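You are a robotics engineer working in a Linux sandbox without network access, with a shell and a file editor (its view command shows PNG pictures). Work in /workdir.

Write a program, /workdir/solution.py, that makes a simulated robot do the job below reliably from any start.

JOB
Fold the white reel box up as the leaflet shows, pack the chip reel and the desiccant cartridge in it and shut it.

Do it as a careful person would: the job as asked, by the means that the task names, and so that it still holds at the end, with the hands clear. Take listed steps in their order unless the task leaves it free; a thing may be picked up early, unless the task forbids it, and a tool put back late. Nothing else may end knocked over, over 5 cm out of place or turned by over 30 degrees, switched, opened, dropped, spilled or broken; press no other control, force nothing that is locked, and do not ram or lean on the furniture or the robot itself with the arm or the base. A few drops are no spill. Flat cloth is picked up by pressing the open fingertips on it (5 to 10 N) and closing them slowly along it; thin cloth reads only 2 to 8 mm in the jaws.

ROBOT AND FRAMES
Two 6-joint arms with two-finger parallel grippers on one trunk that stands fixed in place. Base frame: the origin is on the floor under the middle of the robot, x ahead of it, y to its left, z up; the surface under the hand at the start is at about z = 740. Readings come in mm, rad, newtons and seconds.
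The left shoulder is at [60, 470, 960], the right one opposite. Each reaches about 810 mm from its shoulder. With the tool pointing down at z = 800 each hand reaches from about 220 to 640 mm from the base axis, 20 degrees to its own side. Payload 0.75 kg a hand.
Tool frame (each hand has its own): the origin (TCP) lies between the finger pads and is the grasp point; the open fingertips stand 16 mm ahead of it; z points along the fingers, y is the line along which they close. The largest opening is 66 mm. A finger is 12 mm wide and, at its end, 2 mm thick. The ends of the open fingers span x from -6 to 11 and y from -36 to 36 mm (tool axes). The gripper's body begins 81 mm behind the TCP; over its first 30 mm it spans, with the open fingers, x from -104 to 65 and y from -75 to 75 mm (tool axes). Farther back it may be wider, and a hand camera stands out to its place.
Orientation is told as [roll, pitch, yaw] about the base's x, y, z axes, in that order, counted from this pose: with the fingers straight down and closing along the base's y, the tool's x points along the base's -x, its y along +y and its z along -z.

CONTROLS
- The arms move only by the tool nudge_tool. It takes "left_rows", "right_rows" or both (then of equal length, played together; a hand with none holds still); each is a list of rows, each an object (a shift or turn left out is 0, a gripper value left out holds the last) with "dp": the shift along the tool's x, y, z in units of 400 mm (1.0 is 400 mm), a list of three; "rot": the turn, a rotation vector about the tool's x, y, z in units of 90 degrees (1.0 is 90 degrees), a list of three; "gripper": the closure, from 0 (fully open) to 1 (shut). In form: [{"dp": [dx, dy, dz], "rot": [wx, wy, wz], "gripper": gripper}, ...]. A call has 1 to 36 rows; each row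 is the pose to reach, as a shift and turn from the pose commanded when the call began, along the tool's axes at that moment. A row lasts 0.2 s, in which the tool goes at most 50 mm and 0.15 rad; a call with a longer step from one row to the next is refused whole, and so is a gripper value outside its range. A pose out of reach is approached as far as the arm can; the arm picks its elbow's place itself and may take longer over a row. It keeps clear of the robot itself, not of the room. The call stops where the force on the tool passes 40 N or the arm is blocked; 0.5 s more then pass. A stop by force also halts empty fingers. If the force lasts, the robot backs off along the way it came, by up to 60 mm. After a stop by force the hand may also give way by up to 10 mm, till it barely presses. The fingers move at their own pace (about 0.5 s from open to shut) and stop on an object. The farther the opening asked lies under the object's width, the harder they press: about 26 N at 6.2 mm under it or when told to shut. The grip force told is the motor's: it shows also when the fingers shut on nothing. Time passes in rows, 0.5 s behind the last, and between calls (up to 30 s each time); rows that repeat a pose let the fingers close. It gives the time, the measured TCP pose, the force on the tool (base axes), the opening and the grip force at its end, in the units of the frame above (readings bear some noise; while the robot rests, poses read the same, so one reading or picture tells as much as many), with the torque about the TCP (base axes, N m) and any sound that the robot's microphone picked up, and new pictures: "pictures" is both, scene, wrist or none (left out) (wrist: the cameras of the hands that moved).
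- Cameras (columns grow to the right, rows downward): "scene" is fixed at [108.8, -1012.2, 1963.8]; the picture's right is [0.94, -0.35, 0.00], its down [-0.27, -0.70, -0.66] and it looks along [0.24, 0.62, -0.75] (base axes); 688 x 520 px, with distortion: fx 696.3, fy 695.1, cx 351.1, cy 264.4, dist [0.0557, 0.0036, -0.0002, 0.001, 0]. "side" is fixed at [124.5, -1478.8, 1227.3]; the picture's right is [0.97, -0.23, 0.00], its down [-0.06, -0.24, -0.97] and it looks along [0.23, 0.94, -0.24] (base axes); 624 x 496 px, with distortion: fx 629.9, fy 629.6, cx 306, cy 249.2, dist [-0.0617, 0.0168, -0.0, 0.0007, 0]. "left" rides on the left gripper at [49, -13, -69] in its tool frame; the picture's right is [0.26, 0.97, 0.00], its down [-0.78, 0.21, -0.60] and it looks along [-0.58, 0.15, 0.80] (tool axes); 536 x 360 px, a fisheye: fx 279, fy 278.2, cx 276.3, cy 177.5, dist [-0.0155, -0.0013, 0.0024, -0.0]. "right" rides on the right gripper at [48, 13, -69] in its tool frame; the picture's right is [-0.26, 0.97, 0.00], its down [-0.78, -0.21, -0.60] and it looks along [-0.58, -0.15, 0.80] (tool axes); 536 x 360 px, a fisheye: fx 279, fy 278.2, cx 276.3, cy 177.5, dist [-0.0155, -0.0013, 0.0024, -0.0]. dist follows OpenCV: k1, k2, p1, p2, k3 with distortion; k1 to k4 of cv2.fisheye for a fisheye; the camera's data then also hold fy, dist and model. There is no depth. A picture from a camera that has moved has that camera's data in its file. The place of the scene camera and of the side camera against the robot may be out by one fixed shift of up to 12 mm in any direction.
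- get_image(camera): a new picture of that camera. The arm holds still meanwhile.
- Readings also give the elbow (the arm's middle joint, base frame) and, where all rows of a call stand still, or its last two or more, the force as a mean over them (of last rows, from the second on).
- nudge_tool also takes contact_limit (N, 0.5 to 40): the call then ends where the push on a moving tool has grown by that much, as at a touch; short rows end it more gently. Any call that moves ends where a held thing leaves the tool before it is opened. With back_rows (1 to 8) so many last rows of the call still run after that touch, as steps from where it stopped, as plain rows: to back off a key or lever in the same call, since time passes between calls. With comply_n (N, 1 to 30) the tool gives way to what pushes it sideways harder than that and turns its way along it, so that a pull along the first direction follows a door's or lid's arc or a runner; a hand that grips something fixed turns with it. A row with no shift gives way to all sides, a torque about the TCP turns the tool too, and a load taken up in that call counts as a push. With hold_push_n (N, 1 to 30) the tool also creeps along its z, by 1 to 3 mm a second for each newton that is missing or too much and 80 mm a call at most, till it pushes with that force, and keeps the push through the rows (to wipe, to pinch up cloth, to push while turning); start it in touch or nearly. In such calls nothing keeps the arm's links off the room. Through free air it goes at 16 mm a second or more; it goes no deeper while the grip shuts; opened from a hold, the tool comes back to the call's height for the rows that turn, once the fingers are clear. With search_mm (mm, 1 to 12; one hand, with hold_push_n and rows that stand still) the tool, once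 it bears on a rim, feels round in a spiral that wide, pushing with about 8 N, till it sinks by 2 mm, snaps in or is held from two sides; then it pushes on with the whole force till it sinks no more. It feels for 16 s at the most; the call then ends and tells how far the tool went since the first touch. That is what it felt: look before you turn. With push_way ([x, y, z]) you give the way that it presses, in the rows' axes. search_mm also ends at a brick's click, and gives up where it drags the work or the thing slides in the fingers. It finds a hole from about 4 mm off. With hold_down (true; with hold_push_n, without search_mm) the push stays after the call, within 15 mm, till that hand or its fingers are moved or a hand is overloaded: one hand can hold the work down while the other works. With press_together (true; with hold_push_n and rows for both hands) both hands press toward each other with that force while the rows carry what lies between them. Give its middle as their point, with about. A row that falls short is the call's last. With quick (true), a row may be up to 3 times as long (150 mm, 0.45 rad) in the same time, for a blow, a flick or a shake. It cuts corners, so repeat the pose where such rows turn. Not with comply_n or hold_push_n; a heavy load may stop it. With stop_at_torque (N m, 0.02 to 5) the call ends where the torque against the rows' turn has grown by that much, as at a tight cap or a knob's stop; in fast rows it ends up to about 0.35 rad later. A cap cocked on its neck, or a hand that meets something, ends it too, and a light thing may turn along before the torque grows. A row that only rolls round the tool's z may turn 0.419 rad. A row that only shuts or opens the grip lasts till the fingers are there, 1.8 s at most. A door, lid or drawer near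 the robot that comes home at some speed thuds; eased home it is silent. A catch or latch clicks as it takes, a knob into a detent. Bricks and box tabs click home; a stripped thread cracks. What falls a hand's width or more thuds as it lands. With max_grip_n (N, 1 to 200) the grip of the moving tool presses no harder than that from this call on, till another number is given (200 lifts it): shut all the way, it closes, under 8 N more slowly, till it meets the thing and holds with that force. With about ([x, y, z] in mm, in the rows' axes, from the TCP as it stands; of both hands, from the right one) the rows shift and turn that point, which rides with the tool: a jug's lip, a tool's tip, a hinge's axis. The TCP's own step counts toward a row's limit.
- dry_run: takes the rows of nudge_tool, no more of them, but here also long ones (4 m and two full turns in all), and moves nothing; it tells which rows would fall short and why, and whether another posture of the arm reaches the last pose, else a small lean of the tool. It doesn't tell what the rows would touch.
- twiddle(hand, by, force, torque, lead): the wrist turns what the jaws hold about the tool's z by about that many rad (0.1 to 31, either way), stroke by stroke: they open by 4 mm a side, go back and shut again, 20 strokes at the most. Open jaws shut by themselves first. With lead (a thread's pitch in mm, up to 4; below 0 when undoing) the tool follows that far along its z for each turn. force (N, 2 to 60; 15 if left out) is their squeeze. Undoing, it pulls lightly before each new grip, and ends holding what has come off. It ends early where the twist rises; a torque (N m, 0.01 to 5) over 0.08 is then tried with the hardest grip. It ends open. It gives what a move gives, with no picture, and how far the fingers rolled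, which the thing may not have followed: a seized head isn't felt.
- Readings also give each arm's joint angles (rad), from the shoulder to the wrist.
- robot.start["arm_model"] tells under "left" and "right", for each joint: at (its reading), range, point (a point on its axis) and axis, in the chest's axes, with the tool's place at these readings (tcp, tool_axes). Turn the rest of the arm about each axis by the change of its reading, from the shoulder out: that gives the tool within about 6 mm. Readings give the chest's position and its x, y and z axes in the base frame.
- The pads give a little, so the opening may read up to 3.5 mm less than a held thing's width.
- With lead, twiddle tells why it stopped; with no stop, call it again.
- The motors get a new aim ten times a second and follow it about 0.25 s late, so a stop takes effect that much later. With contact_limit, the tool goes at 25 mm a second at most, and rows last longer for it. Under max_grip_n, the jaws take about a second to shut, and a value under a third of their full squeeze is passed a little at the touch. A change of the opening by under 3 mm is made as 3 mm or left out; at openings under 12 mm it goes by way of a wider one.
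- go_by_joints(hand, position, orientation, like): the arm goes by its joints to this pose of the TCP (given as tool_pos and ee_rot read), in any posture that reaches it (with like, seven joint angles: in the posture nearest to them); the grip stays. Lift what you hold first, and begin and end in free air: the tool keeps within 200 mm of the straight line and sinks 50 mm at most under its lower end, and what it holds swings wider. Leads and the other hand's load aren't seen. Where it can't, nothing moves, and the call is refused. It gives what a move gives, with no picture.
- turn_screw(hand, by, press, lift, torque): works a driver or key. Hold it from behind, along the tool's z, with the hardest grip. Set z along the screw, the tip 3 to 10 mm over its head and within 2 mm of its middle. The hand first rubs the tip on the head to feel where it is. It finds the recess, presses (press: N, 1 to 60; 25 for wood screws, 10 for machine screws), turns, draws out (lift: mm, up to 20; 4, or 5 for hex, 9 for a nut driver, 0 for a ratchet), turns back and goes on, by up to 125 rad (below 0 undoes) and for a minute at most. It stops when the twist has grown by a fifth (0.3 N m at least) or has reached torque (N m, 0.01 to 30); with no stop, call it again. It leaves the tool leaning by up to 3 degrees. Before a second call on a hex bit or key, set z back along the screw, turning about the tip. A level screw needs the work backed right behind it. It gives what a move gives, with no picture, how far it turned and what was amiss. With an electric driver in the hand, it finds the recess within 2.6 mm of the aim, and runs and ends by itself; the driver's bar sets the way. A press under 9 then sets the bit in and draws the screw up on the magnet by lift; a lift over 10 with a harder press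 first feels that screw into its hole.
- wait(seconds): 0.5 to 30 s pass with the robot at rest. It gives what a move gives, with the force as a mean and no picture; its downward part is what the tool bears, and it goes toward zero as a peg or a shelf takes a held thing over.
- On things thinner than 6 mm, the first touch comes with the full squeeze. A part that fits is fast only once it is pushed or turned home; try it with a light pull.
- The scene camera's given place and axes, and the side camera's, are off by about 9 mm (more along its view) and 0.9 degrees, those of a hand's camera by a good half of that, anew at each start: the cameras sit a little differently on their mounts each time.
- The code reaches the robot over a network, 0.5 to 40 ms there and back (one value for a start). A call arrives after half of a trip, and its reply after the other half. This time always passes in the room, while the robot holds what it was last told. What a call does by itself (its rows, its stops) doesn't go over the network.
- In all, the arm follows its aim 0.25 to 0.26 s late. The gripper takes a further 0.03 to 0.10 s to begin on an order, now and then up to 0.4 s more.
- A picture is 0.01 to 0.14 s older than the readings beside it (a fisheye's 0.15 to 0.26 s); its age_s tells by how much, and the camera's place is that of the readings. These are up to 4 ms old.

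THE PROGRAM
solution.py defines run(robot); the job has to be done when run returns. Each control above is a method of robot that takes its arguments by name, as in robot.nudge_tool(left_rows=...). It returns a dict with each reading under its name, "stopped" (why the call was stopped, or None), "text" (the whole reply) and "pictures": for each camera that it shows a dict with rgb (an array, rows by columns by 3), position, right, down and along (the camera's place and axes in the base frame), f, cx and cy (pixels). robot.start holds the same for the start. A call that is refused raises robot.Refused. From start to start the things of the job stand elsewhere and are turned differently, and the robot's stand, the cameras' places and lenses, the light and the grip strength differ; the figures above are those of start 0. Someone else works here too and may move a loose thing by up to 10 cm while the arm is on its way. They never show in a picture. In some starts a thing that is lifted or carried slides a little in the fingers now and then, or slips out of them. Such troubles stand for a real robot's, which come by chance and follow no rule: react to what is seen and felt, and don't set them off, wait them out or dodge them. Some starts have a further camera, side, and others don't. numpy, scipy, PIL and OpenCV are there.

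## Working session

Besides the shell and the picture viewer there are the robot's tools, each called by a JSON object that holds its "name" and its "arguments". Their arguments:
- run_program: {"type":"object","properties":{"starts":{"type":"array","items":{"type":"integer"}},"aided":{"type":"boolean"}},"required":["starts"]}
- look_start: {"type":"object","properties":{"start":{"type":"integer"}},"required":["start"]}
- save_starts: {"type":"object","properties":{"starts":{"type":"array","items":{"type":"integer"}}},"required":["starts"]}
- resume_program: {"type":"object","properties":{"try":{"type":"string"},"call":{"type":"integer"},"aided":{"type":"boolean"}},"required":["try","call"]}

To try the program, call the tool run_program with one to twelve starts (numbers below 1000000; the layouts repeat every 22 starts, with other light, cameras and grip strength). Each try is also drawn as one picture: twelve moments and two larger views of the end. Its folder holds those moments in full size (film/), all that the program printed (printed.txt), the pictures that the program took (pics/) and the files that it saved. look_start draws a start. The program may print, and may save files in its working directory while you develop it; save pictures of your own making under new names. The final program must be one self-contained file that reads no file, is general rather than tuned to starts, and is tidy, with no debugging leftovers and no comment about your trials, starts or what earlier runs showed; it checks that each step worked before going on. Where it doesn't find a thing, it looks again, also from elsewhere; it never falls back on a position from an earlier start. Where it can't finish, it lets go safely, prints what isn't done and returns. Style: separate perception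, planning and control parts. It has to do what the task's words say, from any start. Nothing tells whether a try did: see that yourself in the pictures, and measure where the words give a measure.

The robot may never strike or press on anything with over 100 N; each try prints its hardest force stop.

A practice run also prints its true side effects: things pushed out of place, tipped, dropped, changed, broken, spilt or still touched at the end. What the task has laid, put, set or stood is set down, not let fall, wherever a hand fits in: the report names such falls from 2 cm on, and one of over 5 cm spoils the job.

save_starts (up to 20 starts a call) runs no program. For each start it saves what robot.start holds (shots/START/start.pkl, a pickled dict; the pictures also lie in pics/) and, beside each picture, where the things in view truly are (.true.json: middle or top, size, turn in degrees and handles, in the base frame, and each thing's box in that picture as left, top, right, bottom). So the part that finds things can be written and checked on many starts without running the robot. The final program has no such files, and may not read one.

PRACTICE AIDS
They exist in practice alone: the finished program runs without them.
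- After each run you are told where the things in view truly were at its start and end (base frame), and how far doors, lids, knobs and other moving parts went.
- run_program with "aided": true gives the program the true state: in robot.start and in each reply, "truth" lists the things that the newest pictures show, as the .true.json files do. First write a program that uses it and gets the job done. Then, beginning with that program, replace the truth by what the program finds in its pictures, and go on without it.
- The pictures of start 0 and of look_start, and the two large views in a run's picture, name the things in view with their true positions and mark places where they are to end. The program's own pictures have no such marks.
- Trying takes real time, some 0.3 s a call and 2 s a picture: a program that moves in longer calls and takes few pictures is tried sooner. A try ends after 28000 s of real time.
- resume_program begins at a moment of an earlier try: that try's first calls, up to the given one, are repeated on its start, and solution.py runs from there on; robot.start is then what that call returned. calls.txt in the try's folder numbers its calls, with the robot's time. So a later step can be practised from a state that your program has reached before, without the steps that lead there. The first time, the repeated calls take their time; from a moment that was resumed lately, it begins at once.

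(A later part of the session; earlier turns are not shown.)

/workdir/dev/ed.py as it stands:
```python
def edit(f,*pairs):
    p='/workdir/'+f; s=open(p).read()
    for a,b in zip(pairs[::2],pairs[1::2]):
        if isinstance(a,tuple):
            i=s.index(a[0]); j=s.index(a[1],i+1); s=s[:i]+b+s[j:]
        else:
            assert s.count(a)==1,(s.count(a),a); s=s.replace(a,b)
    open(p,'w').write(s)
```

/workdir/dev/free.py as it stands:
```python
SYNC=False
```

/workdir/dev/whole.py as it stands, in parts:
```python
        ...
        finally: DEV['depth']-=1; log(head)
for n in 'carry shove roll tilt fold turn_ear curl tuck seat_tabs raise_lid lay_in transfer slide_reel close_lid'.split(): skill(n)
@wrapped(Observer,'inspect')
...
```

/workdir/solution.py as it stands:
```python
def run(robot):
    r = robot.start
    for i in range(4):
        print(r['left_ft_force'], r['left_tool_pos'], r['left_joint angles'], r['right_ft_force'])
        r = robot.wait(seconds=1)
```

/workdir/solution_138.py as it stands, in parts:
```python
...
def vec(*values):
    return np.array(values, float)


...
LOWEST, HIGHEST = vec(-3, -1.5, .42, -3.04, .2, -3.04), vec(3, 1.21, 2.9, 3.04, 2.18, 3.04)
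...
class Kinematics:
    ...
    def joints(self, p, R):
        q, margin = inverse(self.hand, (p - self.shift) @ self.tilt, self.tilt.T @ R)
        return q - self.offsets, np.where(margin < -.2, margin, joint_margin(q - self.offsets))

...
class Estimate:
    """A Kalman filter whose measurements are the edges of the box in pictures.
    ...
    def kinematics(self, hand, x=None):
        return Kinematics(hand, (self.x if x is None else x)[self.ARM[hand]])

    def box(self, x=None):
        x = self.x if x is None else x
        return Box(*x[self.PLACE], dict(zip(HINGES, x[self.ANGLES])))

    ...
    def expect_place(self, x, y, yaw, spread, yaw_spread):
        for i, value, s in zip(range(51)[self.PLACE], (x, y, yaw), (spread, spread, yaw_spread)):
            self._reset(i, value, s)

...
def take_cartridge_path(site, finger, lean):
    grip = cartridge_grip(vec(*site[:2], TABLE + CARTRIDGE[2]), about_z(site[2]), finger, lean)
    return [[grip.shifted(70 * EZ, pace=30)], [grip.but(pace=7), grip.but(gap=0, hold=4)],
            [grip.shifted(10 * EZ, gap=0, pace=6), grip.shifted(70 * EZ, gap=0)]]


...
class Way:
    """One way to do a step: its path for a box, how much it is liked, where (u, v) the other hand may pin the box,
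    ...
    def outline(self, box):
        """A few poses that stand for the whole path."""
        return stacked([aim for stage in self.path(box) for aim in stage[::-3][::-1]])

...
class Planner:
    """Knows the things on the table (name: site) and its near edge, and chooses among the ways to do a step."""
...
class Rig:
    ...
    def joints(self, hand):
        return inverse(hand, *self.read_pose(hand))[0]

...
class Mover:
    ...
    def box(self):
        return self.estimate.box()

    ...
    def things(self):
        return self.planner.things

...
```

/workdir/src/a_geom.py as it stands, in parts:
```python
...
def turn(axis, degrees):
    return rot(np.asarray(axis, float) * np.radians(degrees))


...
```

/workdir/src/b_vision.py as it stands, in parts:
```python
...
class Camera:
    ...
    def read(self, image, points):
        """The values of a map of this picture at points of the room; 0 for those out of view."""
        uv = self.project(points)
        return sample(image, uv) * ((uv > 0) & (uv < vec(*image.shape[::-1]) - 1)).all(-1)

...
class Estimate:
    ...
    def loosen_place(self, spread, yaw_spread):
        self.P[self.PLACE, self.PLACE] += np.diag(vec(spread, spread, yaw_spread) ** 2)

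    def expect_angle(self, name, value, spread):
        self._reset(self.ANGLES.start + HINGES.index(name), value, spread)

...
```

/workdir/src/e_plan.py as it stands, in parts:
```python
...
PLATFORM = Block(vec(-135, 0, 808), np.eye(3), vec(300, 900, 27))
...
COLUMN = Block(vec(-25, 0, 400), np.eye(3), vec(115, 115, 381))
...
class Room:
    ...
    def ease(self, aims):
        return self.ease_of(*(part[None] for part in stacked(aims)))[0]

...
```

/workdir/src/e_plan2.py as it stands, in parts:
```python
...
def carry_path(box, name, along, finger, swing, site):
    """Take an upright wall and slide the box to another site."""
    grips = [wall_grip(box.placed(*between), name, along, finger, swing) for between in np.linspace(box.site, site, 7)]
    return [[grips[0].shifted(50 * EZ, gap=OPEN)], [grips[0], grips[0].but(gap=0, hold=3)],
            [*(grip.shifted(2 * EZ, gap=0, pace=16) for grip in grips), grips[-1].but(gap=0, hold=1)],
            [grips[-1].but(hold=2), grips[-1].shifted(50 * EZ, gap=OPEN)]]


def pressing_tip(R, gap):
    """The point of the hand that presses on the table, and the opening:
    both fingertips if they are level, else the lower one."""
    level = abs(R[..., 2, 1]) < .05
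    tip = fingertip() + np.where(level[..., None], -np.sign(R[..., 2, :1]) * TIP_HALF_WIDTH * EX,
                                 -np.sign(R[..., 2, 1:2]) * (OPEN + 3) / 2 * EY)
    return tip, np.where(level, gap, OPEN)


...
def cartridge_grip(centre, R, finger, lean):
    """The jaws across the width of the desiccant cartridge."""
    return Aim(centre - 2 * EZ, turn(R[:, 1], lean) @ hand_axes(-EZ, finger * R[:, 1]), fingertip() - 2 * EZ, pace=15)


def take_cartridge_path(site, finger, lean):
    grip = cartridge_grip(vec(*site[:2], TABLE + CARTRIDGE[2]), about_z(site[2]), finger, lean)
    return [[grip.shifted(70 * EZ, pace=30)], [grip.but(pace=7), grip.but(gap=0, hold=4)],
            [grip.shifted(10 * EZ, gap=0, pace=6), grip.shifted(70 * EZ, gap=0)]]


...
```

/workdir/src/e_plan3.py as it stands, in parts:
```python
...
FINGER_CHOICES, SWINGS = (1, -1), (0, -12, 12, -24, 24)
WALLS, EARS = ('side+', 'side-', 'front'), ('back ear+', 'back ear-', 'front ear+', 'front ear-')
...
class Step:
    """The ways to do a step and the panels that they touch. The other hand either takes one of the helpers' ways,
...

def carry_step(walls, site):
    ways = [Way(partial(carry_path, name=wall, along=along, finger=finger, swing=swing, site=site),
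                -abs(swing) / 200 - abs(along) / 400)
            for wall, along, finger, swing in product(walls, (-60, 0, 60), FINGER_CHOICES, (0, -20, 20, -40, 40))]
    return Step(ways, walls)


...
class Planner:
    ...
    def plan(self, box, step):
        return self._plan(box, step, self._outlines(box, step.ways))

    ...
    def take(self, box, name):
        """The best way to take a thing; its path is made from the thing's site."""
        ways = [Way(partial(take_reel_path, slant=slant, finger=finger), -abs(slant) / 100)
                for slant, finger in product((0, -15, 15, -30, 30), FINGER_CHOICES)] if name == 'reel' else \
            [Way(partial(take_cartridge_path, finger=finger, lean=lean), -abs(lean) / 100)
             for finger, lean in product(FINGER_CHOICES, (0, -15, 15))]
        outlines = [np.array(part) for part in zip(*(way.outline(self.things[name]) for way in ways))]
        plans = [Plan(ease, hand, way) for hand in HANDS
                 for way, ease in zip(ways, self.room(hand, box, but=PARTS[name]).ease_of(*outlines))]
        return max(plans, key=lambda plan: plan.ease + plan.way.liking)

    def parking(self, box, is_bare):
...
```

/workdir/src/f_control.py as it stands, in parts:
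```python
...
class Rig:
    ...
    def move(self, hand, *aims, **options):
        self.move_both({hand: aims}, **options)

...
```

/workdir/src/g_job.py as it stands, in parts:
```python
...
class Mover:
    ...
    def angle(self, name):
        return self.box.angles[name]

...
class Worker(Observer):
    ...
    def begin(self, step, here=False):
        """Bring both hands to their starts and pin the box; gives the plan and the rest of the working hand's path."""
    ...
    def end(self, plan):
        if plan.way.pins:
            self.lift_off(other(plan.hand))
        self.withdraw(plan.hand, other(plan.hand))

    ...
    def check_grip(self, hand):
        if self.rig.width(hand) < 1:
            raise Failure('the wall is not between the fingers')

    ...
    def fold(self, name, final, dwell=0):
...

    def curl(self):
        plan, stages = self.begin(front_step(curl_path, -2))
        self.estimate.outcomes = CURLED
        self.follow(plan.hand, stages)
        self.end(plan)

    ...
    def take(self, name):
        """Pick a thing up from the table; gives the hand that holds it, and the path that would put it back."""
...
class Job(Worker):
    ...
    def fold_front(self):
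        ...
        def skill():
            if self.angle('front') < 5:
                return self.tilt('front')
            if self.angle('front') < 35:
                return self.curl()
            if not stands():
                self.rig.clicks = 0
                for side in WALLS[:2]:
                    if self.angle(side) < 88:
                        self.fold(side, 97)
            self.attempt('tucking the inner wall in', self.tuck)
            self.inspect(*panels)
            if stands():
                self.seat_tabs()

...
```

```bash
cd /workdir && cp solution_138.py solution.py && sed -n 60,175p src/e_plan.py && python3 - <<'EOF'
import sys; sys.path.insert(0,'/workdir')
from solution_138 import *
np.set_printoptions(suppress=True, precision=2, linewidth=200)
e=Estimate(); e.expect_place(409,-11,0,1,.01); p=Planner(e); box=e.box()
site=vec(267,421,np.radians(91)); p.things['cartridge']=site
room=p.room('left',box,but=('cartridge',))
for f in (1,-1):
  for lean in (0,-15,15):
    path=take_cartridge_path(site,f,lean); P,R,g=Way(partial(take_cartridge_path,finger=f,lean=lean)).outline(site)
    q,m=room.kinematics.joints(P,R)
    print(f,lean,room.ease(sum(path,[])),m.min(),q[1])
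print(LOWEST,HIGHEST,PLATFORM,COLUMN)
EOF
```

```text
    def distance(self, points):
        beyond = abs((points - self.centre) @ self.R) - self.half
        return np.linalg.norm(np.maximum(beyond, 0), axis=-1) + np.minimum(beyond.max(-1), 0)

    def points(self):
        return self.centre + (np.array(list(product((-1, -.5, 0, .5, 1), (-1, -.5, 0, .5, 1), (0,)))) * self.half) @ self.R.T


def panel_blocks(box):
    blocks = []
    for name in NAMES:
        low, high = np.min(PANELS[name][3], 0), np.max(PANELS[name][3], 0)
        centre = box.at(*(low + high) / 2, CARD / 2, name)
        blocks.append(Block(centre, box.frames[name][0], vec(*(high - low) / 2, CARD / 2)))
    return blocks


def raised_blocks(box, but=()):
    """The panels that stand up from the table, leaving out some and all that they carry."""
    return [block for name, block in zip(NAMES, panel_blocks(box))
            if block.centre[2] > TABLE + 6 and not set(_lineage(name)) & set(but)]


def tipped_blocks(box, pinned, degrees):
    """The panels that rise when the box is tipped about the crease of a pinned one, all along their way."""
    axis, centre = box.hinges[pinned]
    rising = [block for block, stays in zip(panel_blocks(box), CARRIES[:, HINGES.index(pinned)]) if not stays]
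    return [Block(centre + R @ (block.centre - centre), R @ block.R, block.half)
            for R in (turn(axis, -angle) for angle in np.linspace(8, degrees, 4)) for block in rising]


def swung_blocks(box, hinges, shapes):
    """A panel and all that it carries, with the hinges down to its own at some sets of angles."""
    return [block for angles in shapes for name, block in zip(NAMES, panel_blocks(box.folded(dict(zip(hinges, angles)))))
            if hinges[-1] in _lineage(name)]


PLATFORM = Block(vec(-135, 0, 808), np.eye(3), vec(300, 900, 27))
KEEP_OUT = Block(PLATFORM.centre, PLATFORM.R, PLATFORM.half + 16)
COLUMN = Block(vec(-25, 0, 400), np.eye(3), vec(115, 115, 381))
MAST = Block(vec(-60, 0, 1200), np.eye(3), vec(60, 60, 400))

# Balls that cover a hand, in tool axes: x, y, z, radius. Those of the fingers count y from the pad.
FINGER_BALLS = np.array([(3.5, 2, 11, 5), (3, 5, 1, 8), (2, 9, -12, 12),
                         (0, 13, -30, 17), (-3, 17, -52, 24), (-3, 18, -74, 26)], float)
BODY_BALLS = np.array([(0, -56, -96, 26), (0, 56, -96, 26), (0, -22, -102, 28), (0, 22, -102, 28), (49, 0, -76, 25),
                       (-80, 0, -112, 37), (-48, 0, -126, 28), (0, 0, -135, 40), (0, 0, -170, 36), (0, 0, -200, 36)], float)
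FINGERS = 2 * len(FINGER_BALLS)
LOAD_BALLS = {None: np.zeros((0, 4)), 'cartridge': np.array([(TIP_X + x, 0, 10, 24) for x in (-14, 14)]),
              'reel': np.array([(TIP_X + x, 0, TIP_Z + REEL_RADIUS - BITE + z, 30)
                                for x, z in (polar(64, a) for a in range(0, 360, 40))])}


def arm_balls(kinematics, q, gap, load=None):
    """Centres and radii of balls that cover an arm, fingers first, for each set of joints."""
    posture = Posture(kinematics.hand, q + kinematics.offsets)
    balls = np.vstack([FINGER_BALLS, FINGER_BALLS * vec(1, -1, 1, 1), BODY_BALLS, LOAD_BALLS[load]])
    spread = np.outer(np.sign(balls[:, 1]) * (np.arange(len(balls)) < FINGERS), EY)
    hand = (balls[:, :3] + spread * np.asarray(gap)[..., None, None] / 2) @ np.swapaxes(posture.R, -1, -2)
    links = np.concatenate([np.linspace(posture.wrist, posture.elbow, 8, axis=-2)[..., 1:, :],
                            np.linspace(posture.elbow, posture.shoulder, 6, axis=-2)[..., 1:-1, :]], -2)
    centres = np.concatenate([hand + posture.p[..., None, :], links], -2) @ kinematics.tilt.T + kinematics.shift
    return centres, np.r_[balls[:, 3], np.full(links.shape[-2], 38.)]


def stacked(aims):
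    return np.array([aim.tcp for aim in aims]), np.array([aim.R for aim in aims]), np.array([aim.gap for aim in aims])


class Room:
    """What one arm has to keep clear of: blocks, the work, and balls that cover the other arm."""

    def __init__(self, kinematics, blocks, work):
        self.hand, self.kinematics, self.other_arm, self.load = kinematics.hand, kinematics, None, None
        self.blocks, self.work = [KEEP_OUT, MAST, *blocks], work

    def beside(self, other_arm, load=None):
        room = copy.copy(self)
        room.other_arm, room.load = other_arm, load
        return room

    def swept(self, p, R, gap):
        """Balls that cover the arm at all of these poses."""
        centres, radii = arm_balls(self.kinematics, self.kinematics.joints(p, R)[0], gap)
        return centres.reshape(-1, 3), np.tile(radii, len(p))

    def clearance(self, q, gap, touching=False):
        """The least distance to anything; touching fingers may meet the table and come close to the work."""
        centres, radii = arm_balls(self.kinematics, q, gap, self.load)
        fingers = touching * (np.arange(len(radii)) < FINGERS)
        near = np.min([centres[..., 2] - TABLE - CARD + 99 * fingers]
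                      + [block.distance(centres) + 10 * fingers for block in self.work]
                      + [block.distance(centres) for block in self.blocks], 0)
        if self.other_arm:
            others, other_radii = self.other_arm
            squares = (centres ** 2).sum(-1)[..., None] + (others ** 2).sum(-1) - 2 * centres @ others.T
            near = np.minimum(near, (np.sqrt(abs(squares)) - other_radii).min(-1))
        return (near - radii).min(-1)

    def ease_of(self, p, R, gap):
        """How comfortably the arm follows paths (along the last axis): over 0 where it can, 1 with room to spare."""
        q, margin = self.kinematics.joints(p, R)
        ease = np.minimum((margin - .04) / .25, (q[..., 4] - .4) / .35).min(-1)
        ease = np.where(abs(np.diff(q, axis=-2)).max((-1, -2), initial=0) > 1.5, -1, ease)
        fair = ease > -.3
        clearance = self.clearance(q[fair], np.broadcast_to(gap, margin.shape)[fair], touching=True)
        ease[fair] = np.minimum(ease[fair], (clearance.min(-1) - 4) / 28)
        return np.minimum(ease, 1)

    def ease(self, aims):
        return self.ease_of(*(part[None] for part in stacked(aims)))[0]

    def _passes(self, postures, gap, spare):
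        """Whether the way keeps its distance; near its ends it need keep no more than they do."""
        steps = np.linalg.norm(np.diff(Posture(self.hand, postures).p, axis=0), axis=1)
        gone, clearance = np.r_[0, np.cumsum(steps)], self.clearance(postures, gap)
1 0 -0.2547087035094564 0.11085195377169027 [-0.22  0.21  2.62  0.    0.31 -1.8 ]
1 -15 0.020077714524314443 0.2965160216314592 [-0.45  0.26  2.56  0.51  0.5  -2.51]
1 15 -0.07818562189962004 0.172635032335133 [ 0.05  0.24  2.64 -0.79  0.37 -0.79]
-1 0 -0.24483328628488424 0.11430834980029053 [-0.25  0.21  2.62  0.    0.31  1.31]
-1 -15 0.020575291669326923 0.29958113534541514 [-0.48  0.28  2.54  0.5   0.5   0.62]
-1 15 -0.07878675237047646 0.17242463667033325 [ 0.01  0.23  2.64 -0.79  0.37  2.32]
[-3.   -1.5   0.42 -3.04  0.2  -3.04] [3.   1.21 2.9  3.04 2.18 3.04] Block(centre=array([-135.,    0.,  808.]), R=array([[1., 0., 0.],
       [0., 1., 0.],
       [0., 0., 1.]]), half=array([300., 900.,  27.])) Block(centre=array([-25.,   0., 400.]), R=array([[1., 0., 0.],
       [0., 1., 0.],
       [0., 0., 1.]]), half=array([115., 115., 381.]))
```

```bash
cd /workdir && cat > /tmp/e1.py <<'EOF'
exec(open('/workdir/dev/ed.py').read())
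edit('src/e_plan2.py',
'''def take_cartridge_path(site, finger, lean):
    grip = cartridge_grip(vec(*site[:2], TABLE + CARTRIDGE[2]), about_z(site[2]), finger, lean)
''','''def take_cartridge_path(site, finger, lean, cant):
    centre = vec(*site[:2], TABLE + CARTRIDGE[2] + abs(cant) / 4)
    grip = cartridge_grip(centre, about_z(site[2]) @ turn(EX, cant), finger, lean)
''',
'''def pressing_tip(R, gap):''',
'''def pinch_path(box, name, along, finger, swing):
    """Pinch a wall that leans, which sets it upright."""
    above, grip, _, leave = carry_path(box, name, along, finger, swing, box.site)
    return [above, grip + grip[-1:], leave]


def pressing_tip(R, gap):''')
edit('src/e_plan3.py',
'''            [Way(partial(take_cartridge_path, finger=finger, lean=lean), -abs(lean) / 100)
             for finger, lean in product(FINGER_CHOICES, (0, -15, 15))]
''','''            [Way(partial(take_cartridge_path, finger=finger, lean=lean, cant=cant), -abs(lean) / 100 - abs(cant) / 30)
             for finger, lean, cant in product(FINGER_CHOICES, (0, -15, 15), (0, -9, 9))]
''',
('def carry_step(walls, site):','\n\n# ====='),
'''def wall_step(walls, path):
    ways = [Way(partial(path, name=wall, along=along, finger=finger, swing=swing), -abs(swing) / 200 - abs(along) / 400)
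            for wall, along, finger, swing in product(walls, (-60, 0, 60), FINGER_CHOICES, (0, -20, 20, -40, 40))]
    return Step(ways, walls)


def carry_step(walls, site):
    return wall_step(walls, partial(carry_path, site=site))
''',
'''        return max(plans, key=lambda plan: plan.ease + plan.way.liking)
''','''        return max(plans, key=lambda plan: min(plan.ease, 1 if name == 'reel' else .4) + plan.way.liking)
''')
edit('src/g_job.py',
'''    def curl(self):''',
'''    def straighten(self, name):
        plan, (grip, leave) = self.begin(wall_step((name,), pinch_path))
        self.estimate.loosen_place(4, .03)
        self.rig.move(plan.hand, *grip)
        self.check_grip(plan.hand)
        self.estimate.expect_angle(name, 89.8, 1)
        self.rig.move(plan.hand, *leave)
        self.end(plan)

    def curl(self):''',
'''                for side in WALLS[:2]:
                    if self.angle(side) < 88:
                        self.fold(side, 97)
''','''                for side in WALLS[:2]:
                    self.straighten(side)
''')
EOF
python3 /tmp/e1.py; sed -i 's/turn_ear curl/turn_ear straighten curl/' dev/free.py; grep -n "def wall_step" -A14 src/e_plan3.py; cat src/[a-y]_*.py > /tmp/sol.py; python3 - <<'EOF'
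import sys; sys.path.insert(0,'/tmp')
from sol import *
np.set_printoptions(suppress=True, precision=2, linewidth=200)
print(CARTRIDGE)
e=Estimate(); e.expect_place(409,-211,0,1,.01); p=Planner(e); box=e.box()
for x in (240,260,280,310,350,600,650,700):
    row=[]
    for y in (250,350,420,470,550,650):
        w=[]
        for a in range(0,180,30):
            p.things['cartridge']=vec(x,y,np.radians(a)); pl=p.take(box,'cartridge'); w.append((pl.ease,pl.way['cant']!=0))
        row.append('%5.2f/%d'%(min(w)[0],sum(c for _,c in w)))
    print(x,*row)
import glob,json
for s in range(22):
    for f in glob.glob('/workdir/shots/%d/pics/*.true.json'%s):
        j=json.load(open(f)); j=j if isinstance(j,list) else j.get('things',[])
        c=[t for t in j if t['name']=='desiccant cartridge']
        if c: print(s,c[0]['centre'][:2],end='; '); break
EOF
```

```text
152:def wall_step(walls, path):
153-    ways = [Way(partial(path, name=wall, along=along, finger=finger, swing=swing), -abs(swing) / 200 - abs(along) / 400)
154-            for wall, along, finger, swing in product(walls, (-60, 0, 60), FINGER_CHOICES, (0, -20, 20, -40, 40))]
155-    return Step(ways, walls)
156-
157-
158-def carry_step(walls, site):
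159-    return wall_step(walls, partial(carry_path, site=site))
160-
161-
162-# ======================================================================================================
163-# Planning: which hand does a step and how, what the other hand does, and where the box has to stand
164-# ======================================================================================================
165-
166-@dataclass
[28.  18.   8.5]
240 -0.41/0 -0.33/0 -0.39/0 -0.44/0 -0.33/0 -0.41/0
260 -0.23/0 -0.23/0 -0.28/0 -0.32/0 -0.23/0 -0.23/0
280  0.32/0  0.30/0  0.33/0  0.14/0  0.33/0  0.16/0
310  0.42/0  0.46/0  0.44/0  0.27/0  0.49/0  0.30/0
350  0.61/0  0.33/0  0.62/0  0.45/0  0.26/0  0.48/0
600  0.26/0  0.66/0  0.93/0  0.97/0  0.88/0  0.48/0
650 -2.61/0 -0.09/0  0.01/0  0.07/0 -0.09/0 -1.30/0
700 -6.44/0 -4.29/0 -4.05/0 -4.11/0 -4.07/0 -5.12/0
0 [558.0, 379.0]; 1 [569.0, 283.0]; 2 [554.0, 492.0]; 3 [531.0, 311.0]; 4 [557.0, 426.0]; 5 [329.0, 446.0]; 6 [471.0, 480.0]; 7 [624.0, 326.0]; 8 [382.0, 498.0]; 9 [532.0, 332.0]; 10 [516.0, 396.0]; 11 [329.0, 555.0]; 12 [492.0, 321.0]; 13 [467.0, 600.0]; 14 [267.0, 421.0]; 15 [469.0, 442.0]; 16 [380.0, 383.0]; 17 [373.0, 518.0]; 18 [462.0, 386.0]; 19 [415.0, 452.0]; 20 [455.0, 370.0]; 21 [449.0, 547.0]; 
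```

```bash
cd /workdir && sed -i 's/turn(R\[:, 1\], lean) @ hand_axes(-EZ, finger \* R\[:, 1\]), fingertip() - 2 \* EZ, pace=15)/turn(R[:, 1], lean) @ hand_axes(-R[:, 2], finger * R[:, 1]),\n               fingertip() - 2 * EZ, pace=15)/' src/e_plan2.py && grep -n "def cartridge_grip" -A5 src/e_plan2.py; cat src/[a-y]_*.py > /tmp/sol.py; cat > /tmp/m.py <<'EOF'
import sys; sys.path.insert(0,'/tmp')
from sol import *
np.set_printoptions(suppress=True, precision=2, linewidth=200)
e=Estimate(); e.expect_place(409,-211,0,1,.01); p=Planner(e); box=e.box()
for x in (230,245,260,280,310,350,600,650):
    row=[]
    for y in (250,350,420,470,550,650):
        w=[]
        for a in range(0,180,30):
            p.things['cartridge']=vec(x,y,np.radians(a)); pl=p.take(box,'cartridge'); w.append((pl.ease,pl.way['cant']!=0))
        row.append('%5.2f/%d'%(min(w)[0],sum(c for _,c in w)))
    print(x,*row)
p.things['cartridge']=vec(267,421,np.radians(91)); pl=p.take(box,'cartridge'); print(pl.ease,pl.way.path.keywords)
EOF
python3 /tmp/m.py
```

```text
374:def cartridge_grip(centre, R, finger, lean):
375-    """The jaws across the width of the desiccant cartridge."""
376-    return Aim(centre - 2 * EZ, turn(R[:, 1], lean) @ hand_axes(-R[:, 2], finger * R[:, 1]),
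377-               fingertip() - 2 * EZ, pace=15)
378-
379-
230 -0.46/2 -0.37/2 -0.45/2 -0.50/2 -0.38/2 -0.45/2
245  0.00/3  0.00/3  0.00/3  0.00/3  0.00/3  0.00/3
260  0.25/2  0.43/2  0.27/1  0.31/1  0.38/2  0.46/2
280  0.32/0  0.30/0  0.33/0  0.43/1  0.33/0  0.16/0
310  0.42/0  0.46/0  0.44/0  0.27/0  0.49/0  0.30/0
350  0.61/0  0.33/0  0.62/0  0.45/0  0.26/0  0.48/0
600  0.26/0  0.66/0  0.93/0  0.97/0  0.88/0  0.48/0
650 -0.13/3  0.49/2  0.44/1  0.56/1  0.35/1  0.24/2
0.37511318469232235 {'finger': -1, 'lean': 0, 'cant': 9}
```

```bash
cd /workdir && sed -i "s/min(plan.ease, 1 if name == 'reel' else .4)/min(plan.ease, self.GOOD)/" src/e_plan3.py && dev/mk "free whole" && cat dev/lg.py | head -30
```

```text
# usage: lg.py RUN_startN [from to] : compact log
import sys,re,glob,numpy as np
for d in sorted(glob.glob('/workdir/runs/'+sys.argv[1])):
    print('=====',d.split('/')[-1]); t=open(d+'/log.txt').read(); lo,hi=(int(sys.argv[2]),int(sys.argv[3])) if len(sys.argv)>3 else (0,9999)
    if len(sys.argv)<5: t=re.sub(r' ?[lrs]\d+:(0\.[6789]\d|1\.00)','',t)
    E=np.array([[float(v) for v in m] for m in re.findall(r'E\((\S+?),(\S+?),(\S+?)\)',t)] or [[0,0,0]]); g=np.median(E,0)
    t=re.sub(r' ?E\((\S+?),(\S+?),(\S+?)\)',lambda m:(lambda d:' E(%.0f,%.0f,%.0f)'%tuple(d) if (abs(d)>[2.5,2.5,1]).any() else '')(np.array([float(v) for v in m.groups()])-g),t); t=re.sub(r'\[\d+ -?\d+ y-?\d+ \]','',t); t=re.sub(r' s\d+:0\.\d\d','',t)
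    t=re.sub(r'\n +=>',' =>',t); t=re.sub(r'\n +\n','\n',t); t=re.sub(r' t\d+ ',' ',t); t=re.sub(r'~[012]/','/',t)
    t=re.sub(r'<STOP stopped in row (\d+) \((.)\w+ hand\): (?:the )?(\w+)[^>]*>',r'<STOP \2\1 \3>',t); t=re.sub(r'!!stopped in row.*?at (\d+) N.*?measured one',r'!!\1N',t)
    t=t.replace('back ear','bE').replace('front ear','fE').replace('turn_ear','ear').replace(' <held thing>','').replace('<click>','<c>'); t=re.sub(r'(\d)\.\d\b',r'\1',t)
    t=re.sub(r'front=(\S+) top=(\S+) inner=',r'\1 \2 ',t); last={}
    def off(m):
        k,v=m[1],(int(m[2]),int(m[3])); o=last.get(k); last[k]=v
        return '' if o and abs(o[1]-v[1])<4 or k in('top','inner') or v[0]<-5 else m[0]
    t=re.sub(r' OFF (\S+) (-?\d+)/(-?\d+)',off,t); t=re.sub(r'  +',' ',t)
    for l in t.splitlines():
        m=re.match(r'#(\d+)',l)
        if l.startswith('END'): print(l[:17])
        elif (lo<=int(m[1])<=hi if m else len(sys.argv)>4): print(re.sub(r'(\S+)( .*=> )\1=',r'\1\2',l))
```

{"name": "run_program", "arguments": {"starts": [102,107,93,101], "aided": true}}

```text
start 102: the program ran to its end; ended at 1846 s after 756 calls; force stops 0; side effects: none; picture: runs/144_start102/film.png
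truly, at the start (base frame, mm): white reel box middle [421.0, -126.0, 741.0], turned 24.0 degrees; chip reel middle [582.0, -443.0, 835.0], turned 31.0 degrees; white reel box inside top [420.0, -125.0, 743.0], turned 24.0 degrees; desiccant cartridge middle [267.0, 421.0, 748.0], turned 91.0 degrees; white reel box back wall middle [366.0, -1.0, 741.0], turned to -0.0 degrees (shut 90.0, open 0.0); white reel box lid middle [312.0, 120.0, 741.0], turned to 0.0 degrees (shut 90.0, open 0.0); white reel box right back ear middle [487.0, 52.0, 741.0], turned to 0.0 degrees (shut 90.0, open 0.0); white reel box right lid wing middle [423.0, 173.0, 741.0], turned to 0.0 degrees (shut 90.0, open 0.0); white reel box left back ear middle [245.0, -54.0, 741.0], turned to 0.0 degrees (shut 90.0, open 0.0); white reel box left lid wing middle [199.0, 74.0, 741.0], turned to 0.0 degrees (shut 90.0, open 0.0); white reel box lid flap middle [261.0, 237.0, 741.0], turned to 0.0 degrees (shut 90.0, open 0.0); white reel box right side middle [542.0, -73.0, 741.0], turned to 0.0 degrees (shut 90.0, open 0.0); white reel box left side middle [300.0, -180.0, 741.0], turned to 0.0 degrees (shut 90.0, open 0.0); box leaflet middle [718.0, -44.0, 873.0], turned -85.0 degrees; white reel box front wall middle [476.0, -252.0, 741.0], turned to -0.0 degrees (shut 90.0, open 0.0); white reel box right front ear middle [597.0, -199.0, 741.0], turned to -0.0 degrees (shut 90.0, open 0.0)
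truly, at the end (base frame, mm): white reel box middle [415.0, -7.0, 741.0], turned 1.0 degrees; chip reel middle [425.0, -5.0, 752.0], turned -44.0 degrees; white reel box inside top [415.0, -5.0, 743.0], turned 1.0 degrees; desiccant cartridge middle [423.0, -3.0, 770.0], turned -88.0 degrees; reel holder middle [581.0, -444.0, 761.0], turned -59.0 degrees; white reel box wall top middle [418.0, -116.0, 793.0], turned to 86.1 degrees (shut 90.0, open 0.0); white reel box front wall middle [418.0, -119.0, 767.0], turned to 89.5 degrees (shut 90.0, open 0.0); white reel box inner wall middle [418.0, -112.0, 768.0], turned to 93.0 degrees (shut 90.0, open 0.0); white reel box left front ear middle [341.0, -117.0, 767.0], turned to 89.6 degrees (shut 90.0, open 0.0); white reel box lid flap middle [418.0, -107.0, 765.0], turned to 85.7 degrees (shut 90.0, open 0.0); white reel box back wall middle [413.0, 105.0, 767.0], turned to 87.7 degrees (shut 90.0, open 0.0); white reel box right front ear middle [495.0, -114.0, 767.0], turned to 89.6 degrees (shut 90.0, open 0.0); white reel box left back ear middle [335.0, 99.0, 767.0], turned to 89.5 degrees (shut 90.0, open 0.0); white reel box right back ear middle [491.0, 103.0, 767.0], turned to 89.5 degrees (shut 90.0, open 0.0)
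truly, parts that move: white reel box back wall turns from 90 (shut) to 0 (open) degrees: -0 at the start, -3.5 to 90.5 on the way, 87.7 at the end; white reel box lid turns from 90 (shut) to 0 (open) degrees: 0 at the start, -6.3 to 94.1 on the way, 94.1 at the end; white reel box right back ear turns from 90 (shut) to 0 (open) degrees: 0 at the start, -68.1 to 145.1 on the way, 89.5 at the end; white reel box right lid wing turns from 90 (shut) to 0 (open) degrees: 0 at the start, 0 to 157.1 on the way, 91.8 at the end; white reel box left back ear turns from 90 (shut) to 0 (open) degrees: 0 at the start, -53.7 to 146.3 on the way, 89.5 at the end; white reel box left lid wing turns from 90 (shut) to 0 (open) degrees: 0 at the start, 0 to 159.5 on the way, 95 at the end; white reel box lid flap turns from 90 (shut) to 0 (open) degrees: 0 at the start, 0 to 125.2 on the way, 85.7 at the end; white reel box right side turns from 90 (shut) to 0 (open) degrees: 0 at the start, 0 to 157.6 on the way, 90 at the end
step 8

start 107: the program ran to its end; ended at 2192 s after 830 calls; force stops 0; side effects: none; picture: runs/144_start107/film.png
truly, at the start (base frame, mm): white reel box middle [406.0, -68.0, 741.0], turned 6.0 degrees; chip reel middle [649.0, -297.0, 835.0], turned -12.0 degrees; white reel box inside top [406.0, -67.0, 743.0], turned 6.0 degrees; desiccant cartridge middle [415.0, 452.0, 748.0], turned -67.0 degrees; white reel box left lid wing middle [255.0, 190.0, 741.0], turned to 0.0 degrees (shut 90.0, open 0.0); white reel box left back ear middle [260.0, 54.0, 741.0], turned to 0.0 degrees (shut 90.0, open 0.0); white reel box lid middle [377.0, 199.0, 741.0], turned to 0.0 degrees (shut 90.0, open 0.0); white reel box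 back wall middle [392.0, 68.0, 741.0], turned to -0.0 degrees (shut 90.0, open 0.0); white reel box left side middle [275.0, -82.0, 741.0], turned to 0.0 degrees (shut 90.0, open 0.0); white reel box lid flap middle [364.0, 326.0, 741.0], turned to 0.0 degrees (shut 90.0, open 0.0); white reel box right lid wing middle [499.0, 216.0, 741.0], turned to 0.0 degrees (shut 90.0, open 0.0); white reel box right back ear middle [523.0, 82.0, 741.0], turned to 0.0 degrees (shut 90.0, open 0.0)
truly, at the end (base frame, mm): white reel box middle [427.0, -3.0, 741.0], turned 0.0 degrees; chip reel middle [429.0, -17.0, 752.0], turned -29.0 degrees; white reel box inside top [427.0, -2.0, 743.0], turned 0.0 degrees; desiccant cartridge middle [426.0, -1.0, 770.0], turned -90.0 degrees; white reel box wall top middle [427.0, -112.0, 793.0], turned to 86.4 degrees (shut 90.0, open 0.0); white reel box lid flap middle [427.0, -103.0, 783.0], turned to 89.3 degrees (shut 90.0, open 0.0); white reel box front wall middle [427.0, -115.0, 767.0], turned to 89.4 degrees (shut 90.0, open 0.0); white reel box left front ear middle [350.0, -111.0, 767.0], turned to 89.6 degrees (shut 90.0, open 0.0); white reel box back wall middle [428.0, 110.0, 767.0], turned to 87.3 degrees (shut 90.0, open 0.0); white reel box inner wall middle [427.0, -108.0, 768.0], turned to 92.8 degrees (shut 90.0, open 0.0); white reel box left back ear middle [350.0, 105.0, 767.0], turned to 89.5 degrees (shut 90.0, open 0.0); white reel box right front ear middle [504.0, -112.0, 766.0], turned to 89.6 degrees (shut 90.0, open 0.0); reel holder middle [648.0, -297.0, 761.0], turned -102.0 degrees; white reel box right back ear middle [505.0, 105.0, 766.0], turned to 89.5 degrees (shut 90.0, open 0.0)
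truly, parts that move: white reel box left lid wing turns from 90 (shut) to 0 (open) degrees: 0 at the start, 0 to 155.5 on the way, 91.9 at the end; white reel box left back ear turns from 90 (shut) to 0 (open) degrees: 0 at the start, -60.8 to 148.7 on the way, 89.5 at the end; white reel box lid turns from 90 (shut) to 0 (open) degrees: 0 at the start, -6.1 to 89.7 on the way, 89.5 at the end; white reel box back wall turns from 90 (shut) to 0 (open) degrees: -0 at the start, -3.6 to 90.5 on the way, 87.3 at the end; white reel box left side turns from 90 (shut) to 0 (open) degrees: 0 at the start, 0 to 155.3 on the way, 90.4 at the end; white reel box lid flap turns from 90 (shut) to 0 (open) degrees: 0 at the start, 0 to 124.3 on the way, 89.3 at the end; white reel box right lid wing turns from 90 (shut) to 0 (open) degrees: 0 at the start, 0 to 160.2 on the way, 94.8 at the end; white reel box right back ear turns from 90 (shut) to 0 (open) degrees: 0 at the start, -73.5 to 146.8 on the way, 89.5 at the end
step 8
achieve:2739 < shut:2828 < trial:2990 <run_path>.Failure: shutting the lid did not work

start 93: the program ran to its end; ended at 1967 s after 776 calls; force stops 0; side effects: none; picture: runs/144_start93/film.png
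truly, at the start (base frame, mm): white reel box middle [474.0, -44.0, 741.0], turned 18.0 degrees; chip reel middle [617.0, -295.0, 835.0], turned 28.0 degrees; white reel box inside top [473.0, -43.0, 743.0], turned 18.0 degrees; desiccant cartridge middle [329.0, 446.0, 748.0], turned -167.0 degrees; white reel box left back ear middle [305.0, 45.0, 741.0], turned to 0.0 degrees (shut 90.0, open 0.0); white reel box left lid wing middle [272.0, 177.0, 741.0], turned to 0.0 degrees (shut 90.0, open 0.0); white reel box back wall middle [431.0, 86.0, 741.0], turned to -0.0 degrees (shut 90.0, open 0.0); white reel box lid middle [390.0, 212.0, 741.0], turned to 0.0 degrees (shut 90.0, open 0.0); white reel box left side middle [348.0, -85.0, 741.0], turned to 0.0 degrees (shut 90.0, open 0.0); white reel box lid flap middle [350.0, 333.0, 741.0], turned to 0.0 degrees (shut 90.0, open 0.0); white reel box right lid wing middle [505.0, 253.0, 741.0], turned to 0.0 degrees (shut 90.0, open 0.0); white reel box right back ear middle [556.0, 127.0, 741.0], turned to 0.0 degrees (shut 90.0, open 0.0); white reel box right side middle [599.0, -3.0, 741.0], turned to 0.0 degrees (shut 90.0, open 0.0); white reel box left front ear middle [391.0, -216.0, 741.0], turned to 0.0 degrees (shut 90.0, open 0.0); white reel box front wall middle [516.0, -175.0, 741.0], turned to -0.0 degrees (shut 90.0, open 0.0); white reel box wall top middle [525.0, -202.0, 741.0], turned to -0.0 degrees (shut 90.0, open 0.0)
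truly, at the end (base frame, mm): white reel box middle [411.0, -10.0, 741.0], turned 1.0 degrees; chip reel middle [404.0, 7.0, 752.0], turned -61.0 degrees; white reel box inside top [411.0, -8.0, 743.0], turned 1.0 degrees; desiccant cartridge middle [410.0, -7.0, 770.0], turned -88.0 degrees; white reel box wall top middle [413.0, -119.0, 793.0], turned to 86.2 degrees (shut 90.0, open 0.0); white reel box front wall middle [413.0, -122.0, 767.0], turned to 89.5 degrees (shut 90.0, open 0.0); white reel box left front ear middle [336.0, -120.0, 767.0], turned to 89.6 degrees (shut 90.0, open 0.0); white reel box inner wall middle [413.0, -115.0, 768.0], turned to 93.0 degrees (shut 90.0, open 0.0); reel holder middle [615.0, -296.0, 761.0], turned -62.0 degrees; white reel box lid flap middle [413.0, -110.0, 765.0], turned to 85.7 degrees (shut 90.0, open 0.0); white reel box right front ear middle [490.0, -117.0, 767.0], turned to 89.6 degrees (shut 90.0, open 0.0); white reel box back wall middle [408.0, 103.0, 767.0], turned to 87.6 degrees (shut 90.0, open 0.0); white reel box left back ear middle [331.0, 97.0, 767.0], turned to 89.5 degrees (shut 90.0, open 0.0); white reel box right back ear middle [486.0, 100.0, 767.0], turned to 89.5 degrees (shut 90.0, open 0.0)
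truly, parts that move: white reel box left back ear turns from 90 (shut) to 0 (open) degrees: 0 at the start, -72.4 to 145.2 on the way, 89.5 at the end; white reel box left lid wing turns from 90 (shut) to 0 (open) degrees: 0 at the start, 0 to 153.8 on the way, 91.5 at the end; white reel box back wall turns from 90 (shut) to 0 (open) degrees: -0 at the start, -3.6 to 90.5 on the way, 87.6 at the end; white reel box lid turns from 90 (shut) to 0 (open) degrees: 0 at the start, -5.9 to 94.2 on the way, 94.1 at the end; white reel box left side turns from 90 (shut) to 0 (open) degrees: 0 at the start, 0 to 158.9 on the way, 90.1 at the end; white reel box lid flap turns from 90 (shut) to 0 (open) degrees: 0 at the start, 0 to 123.8 on the way, 85.7 at the end; white reel box right lid wing turns from 90 (shut) to 0 (open) degrees: 0 at the start, 0 to 156.4 on the way, 93.1 at the end; white reel box right back ear turns from 90 (shut) to 0 (open) degrees: 0 at the start, -73 to 150.2 on the way, 89.5 at the end
folding back ear+: stopped in row 8 (left hand): the arm was blocked; the commanded pose is now the measured one
step 8

start 101: the program ran to its end; ended at 2367 s after 899 calls; force stops 2, the hardest at 50 N; side effects: none; picture: runs/144_start101/film.png
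truly, at the start (base frame, mm): white reel box middle [427.0, 291.0, 741.0], turned 146.0 degrees; chip reel middle [529.0, -282.0, 835.0], turned -10.0 degrees; white reel box inside top [426.0, 289.0, 743.0], turned 146.0 degrees; desiccant cartridge middle [467.0, 600.0, 748.0], turned -151.0 degrees; white reel box lid middle [278.0, 66.0, 741.0], turned to 0.0 degrees (shut 90.0, open 0.0); white reel box lid flap middle [208.0, -40.0, 741.0], turned to 0.0 degrees (shut 90.0, open 0.0); white reel box left lid wing middle [378.0, -4.0, 741.0], turned to 0.0 degrees (shut 90.0, open 0.0); white reel box right lid wing middle [174.0, 131.0, 741.0], turned to 0.0 degrees (shut 90.0, open 0.0); white reel box back wall middle [351.0, 176.0, 741.0], turned to -0.0 degrees (shut 90.0, open 0.0); white reel box right front ear middle [393.0, 478.0, 741.0], turned to 0.0 degrees (shut 90.0, open 0.0); white reel box left back ear middle [461.0, 104.0, 741.0], turned to 0.0 degrees (shut 90.0, open 0.0); white reel box right side middle [317.0, 364.0, 741.0], turned to 0.0 degrees (shut 90.0, open 0.0); white reel box right back ear middle [241.0, 250.0, 741.0], turned to 0.0 degrees (shut 90.0, open 0.0); white reel box front wall middle [503.0, 405.0, 741.0], turned to -0.0 degrees (shut 90.0, open 0.0); white reel box wall top middle [519.0, 429.0, 741.0], turned to -0.0 degrees (shut 90.0, open 0.0); white reel box inner wall middle [534.0, 453.0, 741.0], turned to 0.0 degrees (shut 90.0, open 0.0)
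truly, at the end (base frame, mm): white reel box middle [349.0, -89.0, 741.0], turned 170.0 degrees; chip reel middle [349.0, -94.0, 752.0], turned 124.0 degrees; white reel box inside top [349.0, -91.0, 743.0], turned 170.0 degrees; desiccant cartridge middle [346.0, -92.0, 770.0], turned -40.0 degrees; white reel box left back ear middle [407.0, -209.0, 767.0], turned to 89.5 degrees (shut 90.0, open 0.0); white reel box back wall middle [329.0, -200.0, 767.0], turned to 87.6 degrees (shut 90.0, open 0.0); reel holder middle [527.0, -282.0, 761.0], turned -100.0 degrees; white reel box right back ear middle [253.0, -182.0, 767.0], turned to 89.5 degrees (shut 90.0, open 0.0); white reel box lid middle [348.0, -96.0, 789.0], turned to 94.1 degrees (shut 90.0, open 0.0); white reel box left lid wing middle [448.0, -111.0, 769.0], turned to 92.6 degrees (shut 90.0, open 0.0); white reel box left side middle [454.0, -107.0, 767.0], turned to 90.5 degrees (shut 90.0, open 0.0); white reel box right lid wing middle [248.0, -75.0, 769.0], turned to 91.5 degrees (shut 90.0, open 0.0)
truly, parts that move: white reel box lid turns from 90 (shut) to 0 (open) degrees: 0 at the start, -3 to 94.2 on the way, 94.1 at the end; white reel box lid flap turns from 90 (shut) to 0 (open) degrees: 0 at the start, 0 to 120.3 on the way, 85.7 at the end; white reel box left lid wing turns from 90 (shut) to 0 (open) degrees: 0 at the start, 0 to 155.6 on the way, 92.6 at the end; white reel box right lid wing turns from 90 (shut) to 0 (open) degrees: 0 at the start, 0 to 153.9 on the way, 91.5 at the end; white reel box back wall turns from 90 (shut) to 0 (open) degrees: -0 at the start, -3.5 to 90.5 on the way, 87.6 at the end; white reel box right front ear turns from 90 (shut) to 0 (open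) degrees: 0 at the start, -77.9 to 147.5 on the way, 89.6 at the end; white reel box left back ear turns from 90 (shut) to 0 (open) degrees: 0 at the start, -69.7 to 144.9 on the way, 89.5 at the end; white reel box right side turns from 90 (shut) to 0 (open) degrees: 0 at the start, 0 to 160.7 on the way, 89.8 at the end
rolling the front wall in: stopped in row 11 (right hand): the force on the tool passed its limit at 40 N (the readings are from after the stop); the commanded pose is now the measured one
raising the back wall: stopped in row 8 (right hand): the force on the tool passed its limit at 50 N (the readings are from after the stop); the commanded pose is now the measured one
step 8
```

```bash
cd /workdir && python3 dev/lg.py '144*' | grep -E "=====|straighten|tuck|reel|close_lid|!!|STOP|raise|in box|cartridge" | cut -c1-260; python3 - <<'EOF'
import pickle,glob
for d in sorted(glob.glob('/workdir/runs/144*')):
    shots,L=pickle.load(open(d+'/rec.pkl','rb'))
    print(' '.join('%d:%.1f/%.1f'%(s['n'],*[s['true'][2].get(k,0) for k in('side+','side-')]) for s in shots if s['true'] and s['true'][2].get('front',0)>40 and s['true'][2].get('inner',0)<70))
EOF
```

```text
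===== 144_start101
#452 tilt front {0.43 r a60f-1s-30} <STOP r11 force> !!40N => 8/3 -3/1 -2/0 OFF front 8/3 => {1.00 l a0f1s0}
#568 tuck {0.52 l f-1s0} <c> <c> => 89/89 85/82 94/97
#756 raise_lid {0.35 r a-40f-1s0} <STOP r8 force> !!50N => back=11/11? lid=-0/-1 => bE+=87/87? => bE-=86/85?
#798 raise_lid {0.35 r a-40f-1s0} => back=37/35? lid=7/8 => {0.75 l a0f-1s0}
#829 transfer reel fit(-3,-2,0 q0.38)
#818 lay_in reel => => in box [6 0] [ 7. 2. 12.] fit(-6,1,0 q0.66)
#845 slide_reel {1.00 r h90l6} => => in box [-1 4] [-1. 6. 12.] fit(1,-5,-0 q0.57)
#861 transfer cartridge fit(-0,1,-0 q0.76)
#861 lay_in cartridge => => in box [0 1] [ 2. 3. 30.] fit(-1,-2,-30 q0.74) fit(-4,12,14 q0.31) fit(-1,-1,60 q0.74) fit(-1,-2,15 q0.74)
#874 close_lid {0.78 l l21} => 93/94 E(-4,-2,2)
===== 144_start102
#57 transfer cartridge fit(-1,-0,0 q0.76) => 
#441 tuck {0.74 r f1s12} <c> <c> => 89/89 85/80 94/99
#653 raise_lid {0.35 l a-40f1s0} => back=35/36? lid=9/8
#676 transfer reel fit(-3,-3,-2 q0.42)
#676 lay_in reel => => in box [ 8 -4] [ 9. -3. 12.] fit(8,-6,-0 q0.54)
#691 slide_reel {1.00 r h270l6} => => in box [1 3] [ 2. 4. 12.] fit(2,3,-0 q0.57) => {1.00 r a0f1s-20}
#718 transfer cartridge fit(-3,-1,1 q0.79)
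#707 lay_in cartridge => => in box [6 2] [ 6. 4. 30.] fit(-3,-7,1 q0.32) fit(6,3,44 q0.74) fit(6,3,-1 q0.74) fit(6,3,-46 q0.74)
#731 close_lid {0.58 r l21} => 94/94?
===== 144_start107
#57 transfer cartridge fit(-1,0,-0 q0.74) => 
#460 tuck {0.73 r f1s12} <c> <c> => 89/89 85/80 94/99
#642 raise_lid {0.35 l a-40f1s0} => back=36/36? lid=8/8
#665 transfer reel fit(1,-4,1 q0.36)
#665 lay_in reel => => in box [ 2 -3] [ 2. -3. 12.] fit(2,-4,-0 q0.50) => {1.00 r a0f1s-20}
#692 transfer cartridge fit(-1,-1,-1 q0.73)
#681 lay_in cartridge => => in box [-0 1] [ 0. 3. 30.] fit(6,-6,-3 q0.13) fit(-0,2,45 q0.68) fit(-0,2,-0 q0.68) fit(-0,2,-45 q0.68)
#705 close_lid {0.77 r l21} => 91/89?
#730 close_lid {0.92 r l21} => 92/89?
#754 close_lid {0.92 r l21} => 92/89?
#778 close_lid {0.89 r l21} => 92/89?
#802 close_lid {0.86 r l21} => 62/89? E(1,-3,-0) OFF flap 60/89
===== 144_start93
#56 transfer cartridge fit(-1,-1,-1 q0.80)
#266 ear bE+ 147 {0.68 l h315l20f-1} <STOP l8 arm> !!stopped in row 8 (left hand): the arm was blocked; the commanded pose is now the measured one => -7/-6?
#507 tuck {0.74 r f1s12 E(-3,0,-0)} <c> <c> => 89/89 85/80 94/98
#689 raise_lid {0.35 l a-40f1s0} => back=34/36? lid=11/8
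#712 transfer reel fit(-2,-3,-1 q0.34)
#712 lay_in reel => => in box [-4 -2] [-4. -2. 12.] fit(-5,-1,0 q0.62) => {1.00 r a0f1s-20}
#738 transfer cartridge fit(0,-3,0 q0.80)
#727 lay_in cartridge => => in box [-1 1] [-1. 3. 30.] fit(5,-3,-0 q0.01) fit(-2,1,44 q0.72) fit(-2,1,-0 q0.72) fit(-2,1,-45 q0.72)
#751 close_lid {0.68 r l21} => 88/94? E(-4,2,-1) OFF flap 28/86
555:91.9/89.8 559:91.9/89.8 565:91.0/89.8 572:91.0/90.4 576:91.0/90.4
424:86.4/89.9 428:86.4/89.9 432:86.4/89.9 438:89.6/89.8 445:89.6/89.4 449:89.6/89.4
443:86.2/89.4 447:86.2/89.4 451:86.2/89.4 457:89.2/89.4 464:89.2/89.4 468:89.2/89.4
490:86.5/89.0 494:86.5/89.0 498:86.5/89.0 504:89.1/89.0 511:89.1/89.3 515:89.1/89.3
```

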